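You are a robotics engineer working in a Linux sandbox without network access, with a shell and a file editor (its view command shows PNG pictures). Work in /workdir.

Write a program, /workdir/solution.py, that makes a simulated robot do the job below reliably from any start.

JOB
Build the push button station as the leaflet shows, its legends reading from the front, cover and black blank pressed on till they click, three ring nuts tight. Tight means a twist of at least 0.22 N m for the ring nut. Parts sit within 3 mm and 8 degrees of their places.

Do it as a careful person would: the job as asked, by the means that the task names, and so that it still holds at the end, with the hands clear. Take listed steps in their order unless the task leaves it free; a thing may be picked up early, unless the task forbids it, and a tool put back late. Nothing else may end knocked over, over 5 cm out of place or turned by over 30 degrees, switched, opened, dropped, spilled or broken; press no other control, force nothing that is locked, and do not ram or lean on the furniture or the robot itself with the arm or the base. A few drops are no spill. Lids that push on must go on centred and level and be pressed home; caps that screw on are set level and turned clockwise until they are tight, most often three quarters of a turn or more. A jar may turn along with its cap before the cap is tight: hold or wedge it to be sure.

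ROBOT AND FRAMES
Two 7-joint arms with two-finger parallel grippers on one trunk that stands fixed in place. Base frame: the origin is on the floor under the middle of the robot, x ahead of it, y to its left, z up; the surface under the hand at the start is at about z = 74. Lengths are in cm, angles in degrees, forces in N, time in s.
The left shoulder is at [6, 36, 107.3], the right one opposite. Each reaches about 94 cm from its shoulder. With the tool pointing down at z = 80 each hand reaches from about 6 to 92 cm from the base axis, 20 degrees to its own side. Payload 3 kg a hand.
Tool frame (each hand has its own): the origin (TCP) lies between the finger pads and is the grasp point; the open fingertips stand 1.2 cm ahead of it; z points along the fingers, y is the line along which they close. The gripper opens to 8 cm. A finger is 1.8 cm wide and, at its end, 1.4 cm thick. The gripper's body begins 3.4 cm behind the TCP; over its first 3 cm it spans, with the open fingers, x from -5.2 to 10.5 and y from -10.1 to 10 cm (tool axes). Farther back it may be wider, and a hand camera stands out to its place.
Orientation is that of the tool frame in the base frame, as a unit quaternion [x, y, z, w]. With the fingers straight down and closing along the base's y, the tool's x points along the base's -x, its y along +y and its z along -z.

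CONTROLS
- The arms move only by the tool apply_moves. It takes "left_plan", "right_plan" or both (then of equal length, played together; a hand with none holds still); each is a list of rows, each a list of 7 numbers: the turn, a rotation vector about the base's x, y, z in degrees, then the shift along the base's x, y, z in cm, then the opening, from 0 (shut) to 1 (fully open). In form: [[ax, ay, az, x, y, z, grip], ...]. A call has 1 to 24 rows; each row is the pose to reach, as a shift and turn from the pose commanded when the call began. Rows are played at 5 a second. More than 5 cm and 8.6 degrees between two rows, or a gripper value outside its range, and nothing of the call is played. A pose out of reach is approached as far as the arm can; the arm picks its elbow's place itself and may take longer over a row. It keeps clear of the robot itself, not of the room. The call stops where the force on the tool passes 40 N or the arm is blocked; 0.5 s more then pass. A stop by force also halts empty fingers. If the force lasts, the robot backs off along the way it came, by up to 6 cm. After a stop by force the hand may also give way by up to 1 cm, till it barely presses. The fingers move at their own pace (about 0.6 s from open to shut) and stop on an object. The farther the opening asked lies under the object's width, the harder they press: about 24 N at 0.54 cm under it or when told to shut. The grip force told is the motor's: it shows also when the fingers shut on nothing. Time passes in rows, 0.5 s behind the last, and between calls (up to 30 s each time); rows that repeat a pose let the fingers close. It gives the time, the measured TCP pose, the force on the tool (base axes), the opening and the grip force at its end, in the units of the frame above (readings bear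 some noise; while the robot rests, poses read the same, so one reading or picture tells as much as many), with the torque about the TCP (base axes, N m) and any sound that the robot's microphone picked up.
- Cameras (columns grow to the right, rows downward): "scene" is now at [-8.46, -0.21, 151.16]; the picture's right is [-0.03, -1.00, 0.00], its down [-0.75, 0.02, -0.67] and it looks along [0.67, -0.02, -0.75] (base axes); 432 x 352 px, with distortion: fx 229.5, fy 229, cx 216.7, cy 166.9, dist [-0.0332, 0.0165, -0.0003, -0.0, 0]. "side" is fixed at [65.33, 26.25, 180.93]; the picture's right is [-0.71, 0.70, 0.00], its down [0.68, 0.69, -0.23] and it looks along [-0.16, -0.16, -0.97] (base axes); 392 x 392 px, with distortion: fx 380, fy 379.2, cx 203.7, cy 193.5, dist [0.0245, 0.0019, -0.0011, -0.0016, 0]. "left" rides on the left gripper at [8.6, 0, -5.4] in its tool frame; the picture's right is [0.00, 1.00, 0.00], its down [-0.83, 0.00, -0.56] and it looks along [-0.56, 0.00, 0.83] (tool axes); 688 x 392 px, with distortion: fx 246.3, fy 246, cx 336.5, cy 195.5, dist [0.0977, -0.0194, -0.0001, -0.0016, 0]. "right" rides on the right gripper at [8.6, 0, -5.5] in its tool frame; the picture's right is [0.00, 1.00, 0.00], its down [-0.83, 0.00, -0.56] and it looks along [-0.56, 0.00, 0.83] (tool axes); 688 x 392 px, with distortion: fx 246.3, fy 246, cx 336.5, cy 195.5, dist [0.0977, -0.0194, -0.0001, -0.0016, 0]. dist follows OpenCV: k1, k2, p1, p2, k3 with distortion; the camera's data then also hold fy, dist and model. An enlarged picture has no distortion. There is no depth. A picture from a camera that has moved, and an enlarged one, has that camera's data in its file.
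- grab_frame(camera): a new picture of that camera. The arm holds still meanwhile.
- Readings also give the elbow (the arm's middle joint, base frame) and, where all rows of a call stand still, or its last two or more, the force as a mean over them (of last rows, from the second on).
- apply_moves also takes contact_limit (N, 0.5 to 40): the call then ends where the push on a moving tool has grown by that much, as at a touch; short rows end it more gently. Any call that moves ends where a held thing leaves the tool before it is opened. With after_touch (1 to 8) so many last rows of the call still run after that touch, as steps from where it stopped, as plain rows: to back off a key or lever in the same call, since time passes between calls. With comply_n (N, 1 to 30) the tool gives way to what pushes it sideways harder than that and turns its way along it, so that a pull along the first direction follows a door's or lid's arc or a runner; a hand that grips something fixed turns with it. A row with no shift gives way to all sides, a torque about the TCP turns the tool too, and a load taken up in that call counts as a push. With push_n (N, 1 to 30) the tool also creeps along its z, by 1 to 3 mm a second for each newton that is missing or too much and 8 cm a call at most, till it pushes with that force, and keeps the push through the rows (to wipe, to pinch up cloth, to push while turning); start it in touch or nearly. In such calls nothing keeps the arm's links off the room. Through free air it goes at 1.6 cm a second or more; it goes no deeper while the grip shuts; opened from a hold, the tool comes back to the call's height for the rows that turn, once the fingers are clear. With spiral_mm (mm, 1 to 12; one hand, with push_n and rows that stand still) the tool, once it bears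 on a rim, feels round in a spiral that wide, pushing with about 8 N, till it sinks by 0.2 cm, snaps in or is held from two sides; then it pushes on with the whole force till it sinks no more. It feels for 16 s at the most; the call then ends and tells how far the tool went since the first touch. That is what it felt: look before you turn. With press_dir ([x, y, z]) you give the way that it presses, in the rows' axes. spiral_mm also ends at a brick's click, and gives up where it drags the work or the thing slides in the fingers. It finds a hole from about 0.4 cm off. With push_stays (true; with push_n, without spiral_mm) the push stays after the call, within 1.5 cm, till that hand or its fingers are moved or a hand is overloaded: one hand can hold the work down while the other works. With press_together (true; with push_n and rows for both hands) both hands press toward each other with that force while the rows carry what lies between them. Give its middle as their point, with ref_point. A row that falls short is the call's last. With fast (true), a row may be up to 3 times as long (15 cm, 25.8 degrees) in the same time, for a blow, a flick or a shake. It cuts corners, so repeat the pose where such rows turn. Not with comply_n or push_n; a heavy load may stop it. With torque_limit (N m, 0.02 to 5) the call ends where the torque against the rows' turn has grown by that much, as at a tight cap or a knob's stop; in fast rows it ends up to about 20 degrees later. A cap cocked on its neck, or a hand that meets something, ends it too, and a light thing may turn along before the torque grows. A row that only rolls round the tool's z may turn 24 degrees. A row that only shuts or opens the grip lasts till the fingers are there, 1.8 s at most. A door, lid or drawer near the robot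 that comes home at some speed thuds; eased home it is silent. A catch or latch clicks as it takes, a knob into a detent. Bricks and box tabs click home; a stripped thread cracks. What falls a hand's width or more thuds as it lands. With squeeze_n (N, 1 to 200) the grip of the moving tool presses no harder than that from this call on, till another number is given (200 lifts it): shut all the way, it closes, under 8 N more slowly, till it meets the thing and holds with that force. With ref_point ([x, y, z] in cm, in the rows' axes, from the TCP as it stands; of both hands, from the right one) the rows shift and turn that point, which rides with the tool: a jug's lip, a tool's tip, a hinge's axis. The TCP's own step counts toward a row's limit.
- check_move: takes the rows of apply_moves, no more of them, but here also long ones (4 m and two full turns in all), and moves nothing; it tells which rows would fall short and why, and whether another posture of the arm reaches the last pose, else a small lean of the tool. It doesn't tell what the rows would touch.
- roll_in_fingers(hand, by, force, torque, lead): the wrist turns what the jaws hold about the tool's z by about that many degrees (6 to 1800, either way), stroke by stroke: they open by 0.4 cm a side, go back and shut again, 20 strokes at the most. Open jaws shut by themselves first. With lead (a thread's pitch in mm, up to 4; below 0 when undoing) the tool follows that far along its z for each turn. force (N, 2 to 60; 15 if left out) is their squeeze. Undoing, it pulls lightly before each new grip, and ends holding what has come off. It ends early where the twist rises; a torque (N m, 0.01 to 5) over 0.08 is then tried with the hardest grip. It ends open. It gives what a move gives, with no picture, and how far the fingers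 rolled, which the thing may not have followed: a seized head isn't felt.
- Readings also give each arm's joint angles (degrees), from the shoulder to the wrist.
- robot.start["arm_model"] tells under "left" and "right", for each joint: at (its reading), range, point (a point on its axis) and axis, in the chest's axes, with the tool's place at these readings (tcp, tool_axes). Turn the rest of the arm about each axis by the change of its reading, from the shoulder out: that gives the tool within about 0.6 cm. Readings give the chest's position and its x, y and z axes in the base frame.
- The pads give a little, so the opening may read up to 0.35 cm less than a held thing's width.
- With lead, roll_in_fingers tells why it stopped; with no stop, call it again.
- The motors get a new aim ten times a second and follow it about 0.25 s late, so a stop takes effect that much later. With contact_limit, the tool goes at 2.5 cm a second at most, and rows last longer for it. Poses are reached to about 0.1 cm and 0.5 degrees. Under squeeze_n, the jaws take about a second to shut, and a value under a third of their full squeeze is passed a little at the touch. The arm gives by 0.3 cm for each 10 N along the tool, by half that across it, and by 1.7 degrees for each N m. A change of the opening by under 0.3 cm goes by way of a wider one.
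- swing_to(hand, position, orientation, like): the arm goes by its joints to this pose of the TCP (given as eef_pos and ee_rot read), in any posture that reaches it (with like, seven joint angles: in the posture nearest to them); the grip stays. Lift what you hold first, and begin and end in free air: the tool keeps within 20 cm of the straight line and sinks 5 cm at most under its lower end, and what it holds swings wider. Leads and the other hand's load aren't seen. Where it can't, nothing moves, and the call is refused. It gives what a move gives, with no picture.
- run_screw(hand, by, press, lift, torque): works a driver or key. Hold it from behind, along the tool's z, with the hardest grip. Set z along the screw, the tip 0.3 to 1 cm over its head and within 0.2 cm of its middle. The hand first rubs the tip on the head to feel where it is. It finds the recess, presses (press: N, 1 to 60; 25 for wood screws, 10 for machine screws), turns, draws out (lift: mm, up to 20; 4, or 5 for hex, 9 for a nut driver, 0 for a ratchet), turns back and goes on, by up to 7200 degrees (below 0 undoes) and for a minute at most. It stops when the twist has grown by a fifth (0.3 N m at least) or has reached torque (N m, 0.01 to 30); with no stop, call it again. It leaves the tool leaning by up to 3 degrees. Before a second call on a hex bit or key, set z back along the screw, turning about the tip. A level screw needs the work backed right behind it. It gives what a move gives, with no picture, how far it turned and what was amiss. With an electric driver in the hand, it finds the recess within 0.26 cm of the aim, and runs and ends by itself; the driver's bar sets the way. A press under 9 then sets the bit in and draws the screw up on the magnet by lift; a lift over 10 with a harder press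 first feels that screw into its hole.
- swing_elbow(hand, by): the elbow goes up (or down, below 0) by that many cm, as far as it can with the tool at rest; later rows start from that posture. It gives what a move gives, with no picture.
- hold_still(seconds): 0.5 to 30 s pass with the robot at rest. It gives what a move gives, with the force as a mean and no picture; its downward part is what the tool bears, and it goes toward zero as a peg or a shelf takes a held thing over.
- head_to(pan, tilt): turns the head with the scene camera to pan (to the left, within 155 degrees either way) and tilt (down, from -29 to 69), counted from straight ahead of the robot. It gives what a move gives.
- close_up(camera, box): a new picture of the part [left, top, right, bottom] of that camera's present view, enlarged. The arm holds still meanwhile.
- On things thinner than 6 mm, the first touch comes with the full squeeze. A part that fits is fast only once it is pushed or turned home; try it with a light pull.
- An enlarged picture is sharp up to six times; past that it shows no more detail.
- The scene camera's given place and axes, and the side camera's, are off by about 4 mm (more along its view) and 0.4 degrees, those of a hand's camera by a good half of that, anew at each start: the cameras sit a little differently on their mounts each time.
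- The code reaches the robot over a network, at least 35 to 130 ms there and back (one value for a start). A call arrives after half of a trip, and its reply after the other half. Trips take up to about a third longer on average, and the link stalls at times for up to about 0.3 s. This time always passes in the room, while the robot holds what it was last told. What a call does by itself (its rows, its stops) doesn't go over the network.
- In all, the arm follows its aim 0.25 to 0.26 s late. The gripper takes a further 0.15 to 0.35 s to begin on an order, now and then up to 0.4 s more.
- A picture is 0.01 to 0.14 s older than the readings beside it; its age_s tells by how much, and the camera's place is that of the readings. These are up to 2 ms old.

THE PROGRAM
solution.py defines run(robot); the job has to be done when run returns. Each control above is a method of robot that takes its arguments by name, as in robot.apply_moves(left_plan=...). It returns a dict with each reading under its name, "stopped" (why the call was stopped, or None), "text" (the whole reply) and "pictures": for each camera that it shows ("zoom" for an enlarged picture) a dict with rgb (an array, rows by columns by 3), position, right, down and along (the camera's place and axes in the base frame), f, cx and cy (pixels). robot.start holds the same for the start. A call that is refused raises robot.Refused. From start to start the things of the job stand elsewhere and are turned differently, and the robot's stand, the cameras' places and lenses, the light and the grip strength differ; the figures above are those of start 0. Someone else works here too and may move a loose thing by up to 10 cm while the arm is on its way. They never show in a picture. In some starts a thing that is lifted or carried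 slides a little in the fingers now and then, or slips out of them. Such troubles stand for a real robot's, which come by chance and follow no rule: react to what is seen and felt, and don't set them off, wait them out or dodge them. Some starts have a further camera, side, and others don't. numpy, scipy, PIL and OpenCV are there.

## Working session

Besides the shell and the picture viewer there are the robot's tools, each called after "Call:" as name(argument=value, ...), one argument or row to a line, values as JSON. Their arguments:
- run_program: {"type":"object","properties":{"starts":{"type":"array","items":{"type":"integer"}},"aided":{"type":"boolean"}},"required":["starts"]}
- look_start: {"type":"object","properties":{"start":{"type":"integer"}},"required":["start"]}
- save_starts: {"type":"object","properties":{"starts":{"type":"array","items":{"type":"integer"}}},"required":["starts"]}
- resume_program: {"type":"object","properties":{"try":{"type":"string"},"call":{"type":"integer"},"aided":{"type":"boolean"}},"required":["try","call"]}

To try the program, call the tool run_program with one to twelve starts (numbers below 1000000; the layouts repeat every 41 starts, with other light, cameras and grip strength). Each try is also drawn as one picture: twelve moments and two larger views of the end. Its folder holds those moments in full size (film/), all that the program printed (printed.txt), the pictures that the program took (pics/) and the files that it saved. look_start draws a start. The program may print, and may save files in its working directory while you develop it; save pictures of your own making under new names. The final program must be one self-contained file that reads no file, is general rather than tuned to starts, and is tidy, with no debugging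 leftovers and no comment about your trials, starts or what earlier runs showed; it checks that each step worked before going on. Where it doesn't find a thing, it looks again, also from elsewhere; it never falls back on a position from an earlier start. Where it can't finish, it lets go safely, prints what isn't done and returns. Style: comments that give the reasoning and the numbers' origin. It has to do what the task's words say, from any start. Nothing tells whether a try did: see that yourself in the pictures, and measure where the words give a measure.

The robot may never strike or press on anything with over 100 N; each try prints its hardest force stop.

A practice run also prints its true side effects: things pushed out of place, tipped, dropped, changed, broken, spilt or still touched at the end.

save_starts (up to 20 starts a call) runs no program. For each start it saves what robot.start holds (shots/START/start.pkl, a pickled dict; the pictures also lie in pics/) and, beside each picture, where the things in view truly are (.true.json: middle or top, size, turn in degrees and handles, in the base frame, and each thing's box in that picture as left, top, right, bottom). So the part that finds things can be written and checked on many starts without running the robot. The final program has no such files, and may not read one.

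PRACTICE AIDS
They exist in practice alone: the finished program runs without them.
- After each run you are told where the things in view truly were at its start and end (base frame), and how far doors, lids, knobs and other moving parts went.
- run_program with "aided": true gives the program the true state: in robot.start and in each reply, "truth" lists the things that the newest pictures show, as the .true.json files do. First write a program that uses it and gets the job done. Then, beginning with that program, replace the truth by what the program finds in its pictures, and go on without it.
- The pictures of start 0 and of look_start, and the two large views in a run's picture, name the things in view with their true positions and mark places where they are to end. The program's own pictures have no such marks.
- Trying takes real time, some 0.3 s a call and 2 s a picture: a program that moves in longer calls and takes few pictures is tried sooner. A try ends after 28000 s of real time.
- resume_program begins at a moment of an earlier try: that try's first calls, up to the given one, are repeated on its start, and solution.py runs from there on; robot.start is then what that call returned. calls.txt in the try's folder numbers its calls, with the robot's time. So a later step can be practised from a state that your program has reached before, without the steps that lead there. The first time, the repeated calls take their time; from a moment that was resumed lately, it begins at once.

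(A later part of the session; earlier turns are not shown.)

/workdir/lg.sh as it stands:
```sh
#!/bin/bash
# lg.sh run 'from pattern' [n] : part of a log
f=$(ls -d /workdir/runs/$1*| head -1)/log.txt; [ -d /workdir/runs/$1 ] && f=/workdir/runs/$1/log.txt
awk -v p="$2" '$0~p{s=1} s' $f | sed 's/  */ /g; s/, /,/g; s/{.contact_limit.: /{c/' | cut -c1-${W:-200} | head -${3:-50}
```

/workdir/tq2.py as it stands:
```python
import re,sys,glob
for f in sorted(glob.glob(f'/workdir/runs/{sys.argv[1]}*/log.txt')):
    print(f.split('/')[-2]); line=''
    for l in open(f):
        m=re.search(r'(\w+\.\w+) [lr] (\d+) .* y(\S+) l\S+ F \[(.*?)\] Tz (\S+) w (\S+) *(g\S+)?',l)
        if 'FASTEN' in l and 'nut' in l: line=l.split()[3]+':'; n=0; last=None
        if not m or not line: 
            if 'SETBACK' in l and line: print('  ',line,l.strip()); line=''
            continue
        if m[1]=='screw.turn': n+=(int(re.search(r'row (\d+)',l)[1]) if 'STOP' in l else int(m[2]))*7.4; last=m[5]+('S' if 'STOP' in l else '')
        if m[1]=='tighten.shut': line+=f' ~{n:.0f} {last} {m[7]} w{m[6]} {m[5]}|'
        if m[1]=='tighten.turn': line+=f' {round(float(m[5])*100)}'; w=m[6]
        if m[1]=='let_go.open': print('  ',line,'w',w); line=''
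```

Call:
run_program(
  starts=[8,11,14,18,47,50,53,58],
  aided=true,
)

```text
start 8: the program ran to its end; ended at 1807 s after 795 calls; force stops 0; side effects: pb cover is still touched; picture: runs/031_start8/film.png
truly, at the start (base frame, cm): white button operator middle [35.8, -9.9, 77.4], turned 12.0 degrees; white legend plate middle [44.0, -33.0, 75.9], turned -90.0 degrees; green button operator middle [69.4, 31.9, 77.4], turned 66.0 degrees; green legend plate middle [44.0, -40.0, 75.9], turned -90.0 degrees; red button operator middle [43.5, 7.9, 78.3], turned -96.0 degrees; red legend plate middle [44.0, -26.0, 75.9], turned -90.0 degrees; station cover middle [65.7, -7.7, 76.5], turned -78.0 degrees; ring nut middle [55.0, -27.5, 75.4], turned -90.0 degrees; ring nut middle [59.2, -33.0, 75.4], turned 77.0 degrees; ring nut middle [55.0, -39.9, 75.4], turned -90.0 degrees; black hole blank middle [65.0, 12.0, 75.7], turned -90.0 degrees; station box middle [53.0, -7.0, 76.8], turned -90.0 degrees; green kit board middle [54.0, -8.0, 75.0], turned -90.0 degrees
truly, at the end (base frame, cm): white button operator middle [52.6, 1.8, 78.9], turned 90.0 degrees; white legend plate middle [44.0, -33.0, 75.9], turned -90.0 degrees; green button operator middle [52.5, -4.4, 79.1], turned 0.0 degrees; green legend plate middle [44.0, -40.0, 75.9], turned -90.0 degrees; red button operator middle [52.7, -9.8, 78.1], turned -179.0 degrees; red legend plate middle [44.0, -26.0, 75.9], turned -90.0 degrees; station cover middle [46.7, -7.0, 92.6], turned -180.0 degrees; ring nut middle [54.9, -27.4, 75.4], turned -90.0 degrees; ring nut middle [59.2, -33.0, 75.4], turned 77.0 degrees; ring nut middle [55.0, -39.9, 75.4], turned -90.0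 degrees; black hole blank middle [65.0, 12.0, 75.7], turned -90.0 degrees; station box middle [53.0, -6.9, 76.8], turned -90.0 degrees; green kit board middle [54.0, -8.0, 75.0], turned -90.0 degrees
Setback: the green operator slipped out of the fingers
Setback: the red operator slipped out of the fingers
Setback: the cover slipped out of the fingers
Setback: the cover gets no nearer to its seat
Setback: the cover slipped out of the fingers
Setback: the cover gets no nearer to its seat
Setback: a finger met something on the way to the cover
Setback: a finger met something on the way to the cover
Setback: a finger met something on the way to the cover
Setback: the cover does not go in
Setback: the cover does not go in
Setback: the cover does not go in
                                ~~~~~~~~~~~~~~^^
  File "solution.py", line 1142, in obstacles
    return np.concatenate([self.rails] + [apply(T, shape.points) for shape, T in self.things(*but)])
                                                                                 ~~~~~~~~~~~^^^^^^
  File "solution.py", line 1138, in things
    poses = {**self.places, **{name: self.seat(name) for name in self.built}}
                                     ~~~~~~~~~^^^^^^
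  File "solution.py", line 1127, in seat
    return self.places['box'] @ SEATS[name]
           ~~~~~~~~~~~^^^^^^^
KeyError: 'box'

t 1806.7 wall 2632

start 11: the program ran to its end; ended at 1310 s after 610 calls; force stops 0; side effects: none; picture: runs/031_start11/film.png
truly, at the start (base frame, cm): white button operator middle [36.8, 16.2, 78.3], turned -47.0 degrees; white legend plate middle [39.0, -33.0, 75.9], turned -90.0 degrees; green button operator middle [37.7, 9.4, 78.3], turned 125.0 degrees; green legend plate middle [39.0, -40.0, 75.9], turned -90.0 degrees; red button operator middle [62.5, 22.7, 78.3], turned 36.0 degrees; red legend plate middle [39.0, -26.0, 75.9], turned -90.0 degrees; station cover middle [59.8, -8.0, 76.5], turned -90.0 degrees; ring nut middle [50.0, -27.5, 75.4], turned -90.0 degrees; ring nut middle [55.0, -33.7, 75.4], turned -90.0 degrees; ring nut middle [50.0, -39.9, 75.4], turned -90.0 degrees; black hole blank middle [58.9, 13.5, 75.7], turned 140.0 degrees; station box middle [48.0, -7.0, 76.8], turned -90.0 degrees; green kit board middle [49.0, -8.0, 75.0], turned -90.0 degrees; leaflet middle [77.4, 2.7, 87.3], turned -87.0 degrees
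truly, at the end (base frame, cm): white button operator middle [45.3, 4.3, 78.9], turned 11.0 degrees; white legend plate middle [45.8, 4.4, 79.9], turned -79.0 degrees; green button operator middle [46.5, -2.1, 78.9], turned 11.0 degrees; green legend plate middle [47.1, -1.9, 79.9], turned -79.0 degrees; red button operator middle [47.8, -8.4, 78.9], turned 11.0 degrees; red legend plate middle [48.4, -8.3, 79.9], turned -79.0 degrees; station cover middle [47.6, -5.2, 79.1], turned -79.0 degrees; ring nut middle [45.3, 4.3, 80.6], turned 53.0 degrees; ring nut middle [55.0, -33.7, 75.4], turned -90.0 degrees; ring nut middle [50.0, -39.9, 75.4], turned -90.0 degrees; black hole blank middle [58.9, 13.5, 75.7], turned 140.0 degrees; blue work shirt middle [61.7, -57.7, 78.4]
Setback: the white operator slipped out of the fingers
Setback: the green operator slipped out of the fingers
Setback: the green plate slipped out of the fingers
Setback: the fingers shut to 5.8 cm on the white nut
Setback: a finger met something on the way to the white nut
Setback: the white nut is no longer where it was
Setback: a finger met something on the way to the white nut
Setback: the white nut is no longer where it was
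Setback: a finger met something on the way to the white nut
Setback: the white nut is no longer where it was
Setback: the white nut is no longer where it was
Setback: the white nut is no longer where it was
Setback: a finger met something on the way to the white nut
Setback: the fingers shut to 0.0 cm on the white nut
Setback: a finger met something on the way to the white nut
Gave up: a finger met something on the way to the white nut
Not done: white nut, green nut, red nut, blank
t 1309.8 wall 1821

start 14: the program ran to its end; ended at 1866 s after 903 calls; force stops 3, the hardest at 40 N; side effects: none; picture: runs/031_start14/film.png
truly, at the start (base frame, cm): white button operator middle [64.3, 23.2, 78.3], turned 53.0 degrees; white legend plate middle [39.0, -33.0, 75.9], turned -90.0 degrees; green button operator middle [52.5, 17.6, 78.3], turned 78.0 degrees; green legend plate middle [39.0, -40.0, 75.9], turned -90.0 degrees; red button operator middle [40.0, -10.5, 78.3], turned 77.0 degrees; red legend plate middle [39.0, -26.0, 75.9], turned -90.0 degrees; station cover middle [60.8, -11.8, 76.5], turned -109.0 degrees; ring nut middle [50.0, -27.5, 75.4], turned -90.0 degrees; ring nut middle [55.0, -33.7, 75.4], turned -90.0 degrees; ring nut middle [50.0, -39.9, 75.4], turned -90.0 degrees; black hole blank middle [60.0, 12.0, 75.7], turned -90.0 degrees; station box middle [48.0, -7.0, 76.8], turned -90.0 degrees; green kit board middle [49.0, -8.0, 75.0], turned -90.0 degrees; leaflet middle [87.1, -19.9, 87.3], turned -73.0 degrees; blue work shirt middle [61.7, -57.7, 78.4]
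truly, at the end (base frame, cm): white button operator middle [47.6, 1.9, 78.9], turned 178.0 degrees; white legend plate middle [39.0, -32.9, 75.9], turned -90.0 degrees; green button operator middle [47.4, -3.2, 78.7], turned 90.0 degrees; green legend plate middle [39.0, -39.9, 75.9], turned -90.0 degrees; red button operator middle [47.3, -11.2, 78.9], turned 89.0 degrees; red legend plate middle [39.0, -25.9, 75.9], turned -90.0 degrees; station cover middle [43.7, 13.0, 75.7], turned -120.0 degrees; ring nut middle [50.0, -27.4, 75.4], turned -90.0 degrees; ring nut middle [55.0, -33.6, 75.4], turned -90.0 degrees; ring nut middle [50.0, -39.8, 75.4], turned -90.0 degrees; black hole blank middle [60.0, 12.1, 75.7], turned -90.0 degrees; blue work shirt middle [61.7, -57.7, 78.4]
Setback: the white operator slipped out of the fingers
Setback: the cover slipped out of the fingers
Setback: the cover does not go in
Setback: the cover does not go in
Setback: the cover is not to be made out in the fingers
Setback: the cover does not go in
Setback: the cover does not go in
Setback: the cover does not go in
Setback: the cover does not go in
Setback: the cover does not go in
Setback: the cover does not go in
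Setback: the cover does not go in
Setback: the cover does not go in
Gave up: the cover does not go in
Not done: cover, white plate, green plate, red plate, white nut, green nut, red nut, blank
t 1865.7 wall 3460

start 18: the program ran to its end; ended at 1543 s after 834 calls; force stops 1, the hardest at 40 N; side effects: none; picture: runs/031_start18/film.png
truly, at the start (base frame, cm): white button operator middle [40.1, 2.2, 77.4], turned 13.0 degrees; white legend plate middle [49.0, -43.0, 75.9], turned -90.0 degrees; green button operator middle [80.6, -9.3, 77.4], turned 0.0 degrees; green legend plate middle [49.0, -50.0, 75.9], turned -90.0 degrees; red button operator middle [49.9, 2.3, 78.3], turned 57.0 degrees; red legend plate middle [49.0, -36.0, 75.9], turned -90.0 degrees; station cover middle [70.0, -28.9, 76.2], turned -73.0 degrees; ring nut middle [60.0, -37.5, 75.4], turned -90.0 degrees; ring nut middle [65.0, -43.7, 75.4], turned -90.0 degrees; ring nut middle [58.7, -47.3, 75.4], turned -136.0 degrees; black hole blank middle [70.0, 2.0, 75.7], turned -90.0 degrees; station box middle [58.0, -17.0, 76.8], turned -90.0 degrees; green kit board middle [59.0, -18.0, 75.0], turned -90.0 degrees; blue work shirt middle [71.7, -67.7, 78.4]
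truly, at the end (base frame, cm): white button operator middle [57.7, -8.2, 79.0], turned -2.0 degrees; white legend plate middle [58.3, -8.2, 79.9], turned -88.0 degrees; green button operator middle [57.6, -14.6, 79.0], turned -1.0 degrees; green legend plate middle [58.3, -14.7, 79.9], turned -89.0 degrees; red button operator middle [57.6, -21.2, 79.0], turned -2.0 degrees; red legend plate middle [58.2, -21.2, 79.9], turned -89.0 degrees; station cover middle [58.1, -17.9, 79.1], turned -90.0 degrees; ring nut middle [57.7, -8.2, 80.6], turned 168.0 degrees; ring nut middle [57.6, -14.6, 80.6], turned -146.0 degrees; ring nut middle [57.6, -21.2, 80.6], turned 166.0 degrees; black hole blank middle [57.6, -27.7, 79.9], turned 3.0 degrees
Setback: the cover slipped out of the fingers
Setback: the cover slipped out of the fingers
Setback: the green plate slipped out of the fingers
Setback: the red plate slipped out of the fingers
Setback: the white nut slipped out of the fingers
Setback: the blank slipped out of the fingers
Setback: the blank is no longer where it was
The station is built.
t 1542.5 wall 2350

start 47: the program ran to its end; ended at 1861 s after 913 calls; force stops 0; side effects: none; picture: runs/031_start47/film.png
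truly, at the start (base frame, cm): white button operator middle [30.1, 12.1, 78.3], turned -76.0 degrees; white legend plate middle [34.0, -38.0, 75.9], turned -90.0 degrees; green button operator middle [29.5, 18.3, 78.3], turned 120.0 degrees; green legend plate middle [34.0, -45.0, 75.9], turned -90.0 degrees; red button operator middle [64.8, -12.5, 77.4], turned -97.0 degrees; red legend plate middle [34.0, -31.0, 75.9], turned -90.0 degrees; station cover middle [54.8, -13.0, 76.5], turned -90.0 degrees; ring nut middle [45.0, -32.5, 75.4], turned -90.0 degrees; ring nut middle [50.0, -38.7, 75.4], turned -90.0 degrees; ring nut middle [43.9, -40.8, 75.4], turned -85.0 degrees; black hole blank middle [55.0, 7.0, 75.7], turned -90.0 degrees; blue work shirt middle [56.7, -62.7, 78.4]; leaflet middle [82.4, -14.1, 87.3], turned -102.0 degrees; station box middle [43.0, -12.0, 76.8], turned -90.0 degrees; green kit board middle [44.0, -13.0, 75.0], turned -90.0 degrees
truly, at the end (base frame, cm): white button operator middle [41.9, 0.1, 79.0], turned 92.0 degrees; white legend plate middle [42.5, 0.1, 79.9], turned -86.0 degrees; green button operator middle [42.3, -6.4, 79.0], turned 92.0 degrees; green legend plate middle [42.9, -6.4, 79.9], turned -86.0 degrees; red button operator middle [42.6, -12.9, 78.9], turned -88.0 degrees; red legend plate middle [43.2, -12.9, 79.9], turned -86.0 degrees; station cover middle [42.8, -9.7, 79.1], turned -87.0 degrees; ring nut middle [41.9, 0.1, 80.5], turned 172.0 degrees; ring nut middle [42.6, -12.9, 80.7], turned -168.0 degrees; ring nut middle [42.3, -6.4, 80.5], turned -98.0 degrees; black hole blank middle [55.0, 7.1, 75.7], turned -90.0 degrees; blue work shirt middle [56.7, -62.7, 78.4]
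Setback: the white operator slipped out of the fingers
Setback: a finger met something on the way to the white operator
Setback: the green operator slipped out of the fingers
Setback: the red operator slipped out of the fingers
Setback: the red plate slipped out of the fingers
Setback: the red plate slipped out of the fingers
Setback: the white nut slipped out of the fingers
Setback: the red nut slipped out of the fingers
Setback: the red nut slipped out of the fingers
Setback: the fingers shut to 0.0 cm on the red nut
Setback: no hand gets there
Setback: the red nut is caught on something
Setback: found no way to take the red nut
Setback: found no way to take the red nut
Setback: found no way to take the red nut
Setback: found no way to take the red nut
Setback: the red nut is no longer where it was
Setback: the red nut is no longer where it was
Setback: the red nut is caught on something
Gave up: the red nut is caught on something
Not done: red nut, blank
t 1861.1 wall 2630

start 50: the program ran to its end; ended at 1316 s after 718 calls; force stops 0; side effects: none; picture: runs/031_start50/film.png
truly, at the start (base frame, cm): white button operator middle [32.2, -18.1, 78.3], turned 85.0 degrees; white legend plate middle [34.0, -43.0, 75.9], turned -90.0 degrees; green button operator middle [65.4, 14.6, 75.9], turned -123.0 degrees; green legend plate middle [34.0, -50.0, 75.9], turned -90.0 degrees; red button operator middle [35.5, 14.1, 78.3], turned 166.0 degrees; red legend plate middle [34.0, -36.0, 75.9], turned -90.0 degrees; station cover middle [54.8, -18.0, 76.5], turned -90.0 degrees; ring nut middle [45.0, -37.5, 75.4], turned -90.0 degrees; ring nut middle [50.0, -43.7, 75.4], turned -90.0 degrees; ring nut middle [45.0, -49.9, 75.4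], turned -90.0 degrees; black hole blank middle [55.0, 2.0, 75.7], turned -90.0 degrees; leaflet middle [74.0, -31.0, 87.3], turned -93.0 degrees; station box middle [43.0, -17.0, 76.8], turned -90.0 degrees; green kit board middle [44.0, -18.0, 75.0], turned -90.0 degrees; blue work shirt middle [56.7, -67.7, 78.4]
truly, at the end (base frame, cm): white button operator middle [42.7, -8.4, 79.0], turned 0.0 degrees; white legend plate middle [43.2, -8.4, 79.9], turned -90.0 degrees; green button operator middle [42.6, -14.8, 79.0], turned -2.0 degrees; green legend plate middle [43.3, -14.9, 79.9], turned -90.0 degrees; red button operator middle [42.6, -21.4, 79.0], turned 89.0 degrees; red legend plate middle [43.2, -21.3, 79.9], turned -89.0 degrees; station cover middle [43.0, -18.1, 79.1], turned -90.0 degrees; ring nut middle [42.7, -8.4, 80.6], turned 125.0 degrees; ring nut middle [42.6, -21.4, 80.6], turned -147.0 degrees; ring nut middle [42.6, -14.8, 80.6], turned 121.0 degrees; black hole blank middle [42.6, -27.9, 79.9], turned -128.0 degrees; blue work shirt middle [56.7, -67.7, 78.4]
Setback: the cover slipped out of the fingers
Setback: the white nut slipped out of the fingers
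Setback: the green nut slipped out of the fingers
Setback: the red nut slipped out of the fingers
Setback: the blank slipped out of the fingers
The station is built.
t 1316.3 wall 1891

start 53: the program ran to its end; ended at 1161 s after 658 calls; force stops 0; side effects: none; picture: runs/031_start53/film.png
truly, at the start (base frame, cm): white button operator middle [57.8, 29.8, 78.3], turned -97.0 degrees; white legend plate middle [34.0, -23.0, 75.9], turned -90.0 degrees; green button operator middle [40.3, 35.5, 78.3], turned 140.0 degrees; green legend plate middle [34.0, -30.0, 75.9], turned -90.0 degrees; red button operator middle [35.8, -8.4, 78.3], turned 21.0 degrees; red legend plate middle [34.0, -16.0, 75.9], turned -90.0 degrees; station cover middle [54.8, 2.0, 76.5], turned -90.0 degrees; ring nut middle [43.3, -16.2, 75.4], turned -30.0 degrees; ring nut middle [50.0, -23.7, 75.4], turned -90.0 degrees; ring nut middle [45.0, -29.9, 75.4], turned -90.0 degrees; black hole blank middle [55.0, 22.0, 75.7], turned -90.0 degrees; leaflet middle [76.3, 12.9, 87.3], turned -95.0 degrees; station box middle [43.0, 3.0, 76.8], turned -90.0 degrees; green kit board middle [44.0, 2.0, 75.0], turned -90.0 degrees; blue work shirt middle [56.7, -47.7, 78.4]
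truly, at the end (base frame, cm): white button operator middle [42.6, 11.8, 79.0], turned -92.0 degrees; white legend plate middle [43.2, 11.8, 79.9], turned -90.0 degrees; green button operator middle [42.6, 5.3, 79.0], turned 88.0 degrees; green legend plate middle [43.1, 5.3, 79.9], turned -88.0 degrees; red button operator middle [42.6, -1.2, 79.0], turned 89.0 degrees; red legend plate middle [43.1, -1.2, 79.9], turned -90.0 degrees; station cover middle [43.0, 2.0, 79.1], turned -90.0 degrees; ring nut middle [42.6, -1.2, 80.6], turned -147.0 degrees; ring nut middle [42.6, 5.3, 80.6], turned -14.0 degrees; ring nut middle [42.6, 11.8, 80.6], turned -59.0 degrees; black hole blank middle [42.5, -7.7, 79.9], turned -24.0 degrees; orange relay middle [51.9, -77.2, 77.7], turned -90.0 degrees; blue topped relay middle [51.9, -83.8, 77.7], turned -90.0 degrees; blue work shirt middle [56.7, -47.7, 78.4]; grey timer middle [58.5, -77.2, 77.9], turned -90.0 degrees; blue topped relay middle [58.5, -83.8, 77.7], turned -90.0 degrees
Setback: the red operator slipped out of the fingers
Setback: the green plate slipped out of the fingers
Setback: the blank slipped out of the fingers
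The station is built.
t 1160.9 wall 1786

start 58: the program ran to its end; ended at 1109 s after 496 calls; force stops 0; side effects: pb green on the floor; picture: runs/031_start58/film.png
truly, at the start (base frame, cm): white button operator middle [35.2, 31.8, 78.3], turned 10.0 degrees; white legend plate middle [34.0, -28.0, 75.9], turned -90.0 degrees; green button operator middle [26.5, 17.9, 78.0], turned 129.0 degrees; green legend plate middle [34.0, -35.0, 75.9], turned -90.0 degrees; red button operator middle [34.7, 22.9, 78.3], turned 34.0 degrees; red legend plate middle [34.0, -21.0, 75.9], turned -90.0 degrees; station cover middle [54.8, -3.0, 76.5], turned -90.0 degrees; ring nut middle [46.9, -21.0, 75.4], turned -6.0 degrees; ring nut middle [50.0, -28.7, 75.4], turned -90.0 degrees; ring nut middle [45.0, -34.9, 75.4], turned -90.0 degrees; black hole blank middle [53.4, 14.3, 75.7], turned 163.0 degrees; station box middle [43.0, -2.0, 76.8], turned -90.0 degrees; green kit board middle [44.0, -3.0, 75.0], turned -90.0 degrees; leaflet middle [77.7, 2.1, 87.3], turned -99.0 degrees; blue work shirt middle [56.7, -52.7, 78.4]
truly, at the end (base frame, cm): white button operator middle [42.6, 6.8, 78.9], turned 90.0 degrees; white legend plate middle [34.0, -28.0, 75.9], turned -90.0 degrees; green button operator middle [21.4, 56.3, 1.9], turned 44.0 degrees; green legend plate middle [34.0, -35.0, 75.9], turned -90.0 degrees; red button operator middle [34.7, 22.9, 78.3], turned 34.0 degrees; red legend plate middle [34.0, -21.0, 75.9], turned -90.0 degrees; station cover middle [54.8, -3.0, 76.5], turned -90.0 degrees; ring nut middle [46.9, -21.0, 75.4], turned -6.0 degrees; ring nut middle [50.0, -28.7, 75.4], turned -90.0 degrees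; ring nut middle [45.0, -34.9, 75.4], turned -90.0 degrees; black hole blank middle [53.4, 14.3, 75.7], turned 163.0 degrees; blue work shirt middle [56.7, -52.7, 78.4]; orange relay middle [51.9, -82.2, 77.7], turned -90.0 degrees; blue topped relay middle [51.9, -88.8, 77.7], turned -90.0 degrees; grey timer middle [58.5, -82.2, 77.9], turned -90.0 degrees
Setback: the green operator slipped out of the fingers
Setback: the green operator is not to be seen
Setback: the green operator is not to be seen
Setback: the green operator is not to be seen
Setback: the green operator is not to be seen
Setback: the green operator is not to be seen
Setback: the green operator is not to be seen
Setback: the green operator is not to be seen
Setback: the green operator is not to be seen
Setback: the green operator is not to be seen
Setback: the green operator is not to be seen
Setback: the green operator is not to be seen
Gave up: the green operator is not to be seen
Not done: green operator, red operator, cover, white plate, green plate, red plate, white nut, green nut, red nut, blank
t 1108.5 wall 1411
```

```bash
cd /workdir && ./py tq2.py 031; W=170 ./lg.sh 031_start11 'FASTEN white nut' 52 | grep -v "screw.open\|screw.settle\|unroll"
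```

```text
031_start11
   white: [355 656s] SETBACK Setback the fingers shut to 5.8 cm on the white nut
031_start14
031_start18
   white: ~1095 -0.1S g23.7 w3.74 -0.1| 11 11 12 14 17 23 24 25 31 30 30 39 w 3.74
   green: ~1095 -0.08S g23.9 w3.74 -0.04| 11 13 15 18 22 19 21 23 26 30 32 42 w 3.74
   red: ~1095 -0.1S g24.6 w3.71 0.03| 16 17 20 23 23 24 24 32 33 34 39 w 3.71
031_start47
   white: ~1095 -0.08S g27.0 w3.74 0.01| 7 14 18 18 21 25 22 26 32 34 32 w 3.74
   green: ~1095 -0.04S g27.3 w3.74 0.05| 9 12 14 16 15 21 26 24 27 30 31 35 28 w 3.74
   red: [663 1267s] SETBACK Setback the fingers shut to 0.0 cm on the red nut
031_start50
   white: ~1095 -0.14S g30.7 w3.72 0.07| 11 12 12 19 17 20 25 26 34 30 37 w 3.72
   green: ~1103 -0.04S g30.5 w3.72 -0.02| 11 16 14 17 20 20 24 27 29 31 31 45 w 3.72
   red: ~1103 -0.01S g30.8 w3.75 0.01| 16 11 15 18 17 22 20 23 31 29 34 44 w 3.75
031_start53
   white: ~1088 -0.1S g21.5 w3.72 0.03| 5 13 11 17 19 23 21 24 27 31 36 40 w 3.72
   green: ~1088 -0.11S g21.8 w3.78 0.04| 9 14 14 17 19 20 21 29 22 27 30 35 44 w 3.78
   red: ~1095 -0.11S g21.4 w3.74 -0.09| 13 10 16 14 22 24 24 30 30 31 35 w 3.74
031_start58
031_start8
[319 569s] FASTEN white nut right (wall 810)
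[320 571s] fasten.press r 6 {'push_n': 4,'press_dir': [0,0,-1]} [47.49 1.67 81.84] y45.0 l0.4 F [1.7,3.3,3.5] Tz -0.02 w 3.74 
[321 574s] screw.turn r 13 {'squeeze_n': 10,'push_n': 3,'torque_limit': 0.1} [47.52 1.76 81.78] y-45.5 l0.3 F [0.8,0.7,1.9] Tz 0.02 w 3.8 g11.5 
[326 583s] screw.shut r 1 {'squeeze_n': 10} [47.55 1.71 81.61] y134.8 l0.3 F [-0.1,-0.2,-0.2] Tz -0.01 w 3.78 g10.8 
[327 588s] screw.turn r 23 {'squeeze_n': 10,'push_n': 3,'torque_limit': 0.1} [47.58 1.74 81.54] y-34.6 l0.2 F [-1.0,0.4,1.9] Tz 0.02 w 3.78 g10.1 
[331 596s] screw.shut r 1 {'squeeze_n': 10} [47.57 1.74 81.54] y145.4 l0.1 F [0.2,0.1,0.4] Tz 0.01 w 3.75 g8.7 
[332 601s] screw.turn r 24 {'squeeze_n': 10,'push_n': 3,'torque_limit': 0.1} [47.58 1.7 81.49] y-30.5 l0.2 F [0.3,2.0,1.8] Tz 0.06 w 3.75 g8.1 
[336 608s] screw.shut r 1 {'squeeze_n': 10} [47.55 1.7 81.52] y149.5 l0.3 F [-0.9,0.3,0.7] Tz 0.0 w 3.77 g7.9 
[337 614s] screw.turn r 24 {'squeeze_n': 10,'push_n': 3,'torque_limit': 0.1} [47.56 1.76 81.43] y-26.6 l0.3 F [-1.0,-0.3,2.3] Tz 0.02 w 3.77 g10.9 
[342 622s] screw.shut r 1 {'squeeze_n': 10} [47.53 1.72 81.61] y108.6 l0.3 F [1.7,-0.1,0.7] Tz 0.02 w 3.77 g8.9 
[343 627s] screw.turn r 20 {'squeeze_n': 10,'push_n': 3,'torque_limit': 0.1} [47.55 1.71 81.53] y-39.2 l0.2 F [-0.5,1.1,2.8] Tz 0.03 w 3.77 g8.8 
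[346 634s] screw.shut r 1 {'squeeze_n': 10} [47.6 1.69 81.46] y140.8 l0.2 F [0.5,0.7,-0.3] Tz 0.01 w 3.79 g8.6 
[347 639s] screw.turn r 24 {'squeeze_n': 10,'push_n': 3,'torque_limit': 0.1} [47.55 1.71 81.35] y-35.3 l0.4 F [0.2,2.5,2.3] Tz 0.05 w 3.79 g8.9 
[355 656s] screw.shut r 1 {'squeeze_n': 10} [47.4 1.68 81.62] y143.3 l0.5 F [-1.7,2.9,-1.6] Tz -0.77 w 5.79 g8.5 
[355 656s] SETBACK Setback the fingers shut to 5.8 cm on the white nut
[355 656s] FREE_HANDS (wall 1025)
[356 658s] free_hands.open r 1 [47.41 1.65 81.63] y143.1 l0.4 F [-0.8,-0.5,0.4] Tz 0.0 w 6.83 
[357 661s] persist.free_hands r 6 {c15} [47.51 1.56 87.71] y144.1 l0.4 F [-0.6,-1.5,0.6] Tz -0.06 w 6.82 
[357 661s] FIT white nut (wall 1035)
[357 661s] LOCATE white nut (wall 1035)
[359 667s] travel.move r 24 [44.84 1.65 91.68] y-0.1 l0.2 F [-0.1,1.0,0.4] Tz -0.01 w 6.82 J [23,12,21,129,-7,40,49] 
[360 667s] picture v56 tool differs [ 0.02 -0. 0.02] 0.11
[360 667s] HUNT white nut right (wall 1041)
[360 667s] sight#136 white nut v56 [0.13,0.11,0.1] [52.28 8.86 74.64] h-97.0 t0.1 err [ 5.68 4.46 -5.46] true y50.0 t0
[362 672s] travel.move r 18 [48.64 -3.03 92.4 ] y105.0 l0.2 F [0.0,-0.3,1.0] Tz 0.02 w 6.82 J [6,12,31,129,-10,41,-61] 
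[363 672s] picture v57 tool differs [-0.08 -0.02 -0. ] 0.14
[365 676s] travel.move r 20 [51.09 5.12 92.32] y-134.9 l0.3 F [-0.8,1.2,0.3] Tz 0.0 w 6.82 J [-2,30,48,112,-29,51,-164] 
[366 676s] picture v58 tool differs [ 0.01 -0.11 0.01] 0.15
[366 676s] fit#137 see_station station v[56] q0.25 d[-0.17 -0.06 -0. ] r[-0. 0. 2.17] -> [47.73 -8.16 74.9 ] h1.9 t0.0 err [-0.5 -2.96 -0. ] true y-83.0 t0
```

```bash
cd /workdir && W=260 ./lg.sh 031_start11 '^.347 ' 9
```

```text
[347 639s] screw.turn r 24 {'squeeze_n': 10,'push_n': 3,'torque_limit': 0.1} [47.55 1.71 81.35] y-35.3 l0.4 F [0.2,2.5,2.3] Tz 0.05 w 3.79 g8.9 
[348 641s] screw.open r 1 [47.55 1.7 81.34] y-35.3 l0.4 F [0.3,0.0,0.7] Tz -0.01 w 5.15 
[349 645s] screw.unroll r 13 [47.67 1.82 81.43] y143.1 l0.6 F [4.0,4.3,2.2] Tz -1.23 w 6.21 {'heard': 'pop'}
[350 646s] screw.settle r 2 [47.58 1.8 81.46] y143.4 l0.3 F [4.0,4.7,-1.0] Tz -1.0 w 6.21 
[351 647s] screw.settle r 2 [47.52 1.74 81.45] y143.5 l0.6 F [2.6,6.0,-2.0] Tz -0.92 w 6.15 
[352 648s] screw.settle r 2 [47.47 1.69 81.5 ] y143.4 l0.1 F [0.8,6.3,-1.6] Tz -0.86 w 6.04 
[353 649s] screw.settle r 2 [47.45 1.67 81.53] y143.3 l0.2 F [-1.4,4.5,-2.4] Tz -0.83 w 6.02 
[354 650s] screw.settle r 2 [47.43 1.67 81.56] y143.2 l0.3 F [-1.7,3.9,-2.2] Tz -0.79 w 5.92 
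[355 656s] screw.shut r 1 {'squeeze_n': 10} [47.4 1.68 81.62] y143.3 l0.5 F [-1.7,2.9,-1.6] Tz -0.77 w 5.79 g8.5 
```

```bash
cd /workdir && W=190 ./lg.sh 031_start58 'FIT green operator' 24; echo; W=170 ./lg.sh 031_start47 'FASTEN red nut' 40 | grep -v "screw.settle" | head -28
```

```text
[62 122s] FIT green operator (wall 182)
[62 122s] LOCATE green operator (wall 182)
[64 128s] travel.move r 24 [23.1 18.3 89.69] y0.1 l0.3 F [0.7,0.4,-0.7] Tz 0.03 w 3.78 J [46,20,27,123,-14,40,82] 
[65 129s] travel.move r 4 [23.2 18.24 89.66] y-0.1 l0.3 F [0.1,0.1,-0.3] Tz 0.0 w 3.78 J [46,20,27,123,-14,40,82] 
[66 129s] picture v17 tool differs [ 0.01 -0.01 -0.03] 0.06
[66 129s] sight#28 green operator v17 [0.52,0.44] [27.73 17.89 74.55] h-138.0 t17.9 err [ 0.19 -0.03 -0.22] true y129.0 t19
[66 129s] fit#29 see_neighbours red operator v[17] q0.71 d[0.19 0.14 0.04] r[ 0.48 -0.41 -1.72] -> [35. 22.98 74.82] h122.8 t1.0 err [ 0.25 0.06 -0.08] true y34.0 t0
[66 129s] CHOOSE green operator right (wall 190)
[67 129s] plan right pick [26.17 17.85 79.39] y130.6 l17.9 w 2.98 place ('[42.68 0.22 80.61] y90.0 l0.0',0) FINAL
[67 129s] GRIP green operator (wall 191)
[68 136s] travel.move r 24 [24.27 17.71 85.64] y130.4 l18.2 F [0.7,0.5,-0.3] Tz 0.02 w 4.16 J [39,26,35,124,-54,41,-16] 
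[69 137s] travel.move r 1 [24.18 17.74 85.54] y130.9 l17.6 F [-0.7,0.2,-0.5] Tz -0.01 w 4.16 J [39,27,35,124,-53,40,-17] 
[70 137s] picture v18 tool differs [ 0.05 -0.06 -0.05] 0.16
[70 137s] fit#30 grip green operator v[18] q0.73 d[-0.14 -0.01 0.22] r[-0.35 -0.85 0.4 ] -> [27.64 17.87 74.78] h-137.4 t18.7 err [ 0.05 -0.05 -0. ] true y129.0 t19
[70 137s] fit#31 best_fit green operator v[17,18] q0.70 d[-0.14 -0.01 0.2 ] r[-0.35 -0.89 0.32] -> [27.64 17.87 74.77] h-137.5 t18.8 err [ 0.05 -0.04 -0.01] true y129.0 t19
[70 137s] fit#32 wide green operator v[17,18] q0.70 d[-0.14 -0.01 0.21] r[-0.35 -0.88 0.33] -> [27.64 17.87 74.77] h-137.5 t18.8 err [ 0.05 -0.04 -0.01] true y129.0 t19
[71 138s] grip.move r 2 [24.9 17.94 82.79] y130.9 l18.8 F [-1.0,-0.3,0.5] Tz -0.04 w 4.16 
[72 140s] grip.feel r 9 {c4} [25.96 17.8 79.71] y130.9 l18.8 F [0.0,-1.1,0.2] Tz -0.01 w 4.16 
[73 141s] grip.settle r 2 [25.97 17.9 79.71] y130.9 l18.8 F [0.3,-0.1,0.9] Tz 0.0 w 4.16 
[74 142s] grip.settle r 2 [25.95 17.9 79.56] y130.9 l18.8 F [-0.2,0.6,-0.2] Tz 0.0 w 4.16 
[75 143s] take.shut r 1 {'squeeze_n': 200} [25.95 17.9 79.56] y130.9 l18.8 F [0.6,-0.5,0.0] Tz -0.01 w 2.96 g33.3 
[75 143s] INSERT green operator (wall 203)
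[76 145s] lift.feel r 5 {c8} [26. 17.87 81.91] y130.9 l18.8 F [0.2,-0.4,-0.7] Tz -0.03 w 0.0 {'heard': 'thud'}
[76 145s] SETBACK Setback the green operator slipped out of the fingers

[641 1211s] FASTEN red nut right (wall 1763)
[642 1213s] fasten.press r 6 {'push_n': 4,'press_dir': [0,0,-1]} [ 42.51 -16.27 81.85] y0.5 l0.6 F [-0.3,-0.3,3.3] Tz -0.01 w 3.75 {'heard': 'snap'}
[643 1216s] screw.turn r 13 {'squeeze_n': 10,'push_n': 3,'torque_limit': 0.1} [ 42.54 -16.23 81.84] y-97.2 l0.5 F [-2.0,-2.7,1.5] Tz -0.03 w 3.77 g11.6 
[644 1218s] screw.open r 1 [ 42.53 -16.23 81.83] y-97.2 l0.5 F [0.0,-0.5,-0.5] Tz 0.02 w 5.27 
[645 1221s] screw.unroll r 13 [ 42.58 -16.19 81.74] y83.0 l0.5 F [-0.1,0.3,-0.4] Tz 0.0 w 5.27 
[647 1224s] screw.shut r 1 {'squeeze_n': 10} [ 42.58 -16.19 81.66] y83.0 l0.1 F [-3.8,0.2,0.6] Tz 0.0 w 3.76 g7.7 
[648 1229s] screw.turn r 23 {'squeeze_n': 10,'push_n': 3,'torque_limit': 0.1} [ 42.6 -16.33 81.55] y-86.9 l0.4 F [-3.3,-0.3,0.7] Tz 0.0 w 3.76 g8.6 
[649 1230s] screw.open r 1 [ 42.6 -16.33 81.55] y-86.8 l0.3 F [-0.4,0.3,-0.3] Tz 0.03 w 5.15 
[650 1234s] screw.unroll r 13 [ 42.7 -16.17 81.64] y93.3 l0.4 F [0.6,0.7,0.7] Tz 0.02 w 5.15 
[652 1237s] screw.shut r 1 {'squeeze_n': 10} [ 42.6 -16.31 81.53] y93.4 l0.5 F [-3.1,0.1,0.0] Tz 0.03 w 3.77 g8.2 
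[653 1243s] screw.turn r 24 {'squeeze_n': 10,'push_n': 3,'torque_limit': 0.1} [ 42.59 -16.23 81.42] y-82.1 l0.2 F [-3.1,0.6,0.4] Tz 0.06 w 3.77 g8.3 
[654 1244s] screw.open r 1 [ 42.68 -16.24 81.33] y-82.1 l0.3 F [-0.1,0.1,-0.1] Tz -0.01 w 5.16 
[655 1247s] screw.unroll r 13 [ 42.68 -16.17 81.37] y97.9 l0.1 F [-0.2,-0.3,0.2] Tz 0.04 w 5.16 
[657 1250s] screw.shut r 1 {'squeeze_n': 10} [ 42.6 -16.29 81.48] y97.9 l0.4 F [-2.5,0.0,0.2] Tz 0.01 w 3.76 g8.6 
[658 1256s] screw.turn r 24 {'squeeze_n': 10,'push_n': 3,'torque_limit': 0.1} [ 42.6 -16.23 81.3 ] y-78.2 l0.4 F [-6.0,0.9,3.9] Tz 0.06 w 3.76 g8.9 
[659 1257s] screw.open r 1 [ 42.6 -16.24 81.3 ] y-78.2 l0.3 F [-0.5,0.2,0.1] Tz 0.03 w 5.17 
[660 1260s] screw.unroll r 13 [ 42.86 -16.61 81.19] y101.0 l0.4 F [4.0,-10.9,1.1] Tz -0.42 w 5.25 {'heard': 'pop'}
[663 1267s] screw.shut r 1 {'squeeze_n': 10} [ 42.4 -15.79 81.67] y102.0 l0.2 F [0.7,-0.3,-0.6] Tz -0.02 w 0.0 g0.4 {'heard': 'snap'}
[663 1267s] SETBACK Setback the fingers shut to 0.0 cm on the red nut
[663 1267s] FREE_HANDS (wall 1893)
[664 1268s] free_hands.open r 1 [ 42.39 -15.8 81.67] y102.0 l0.2 F [-0.5,0.6,0.0] Tz -0.04 w 1.0 
[665 1271s] persist.free_hands r 6 {c15} [ 42.45 -15.82 87.5 ] y102.0 l0.2 F [0.0,0.0,0.5] Tz 0.04 w 1.0 
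[665 1271s] FIT red nut (wall 1899)
[665 1271s] LOCATE red nut (wall 1899)
[667 1275s] travel.move r 18 [ 39.83 -16.12 91.81] y-0.1 l0.6 F [-0.6,-0.5,-0.5] Tz -0.01 w 1.0 J [33,-11,-3,157,-1,33,31] 
[668 1275s] picture v90 tool differs [-0.03 0. -0. ] 0.17
[668 1275s] HUNT red nut right (wall 1903)
[668 1275s] sight#209 white nut v90 [0.12,0.11,0.1] [53.12 -5.43 75.03] h66.9 t0.0 err [10.82 0.97 -5.07] true y-99.0 t0
```

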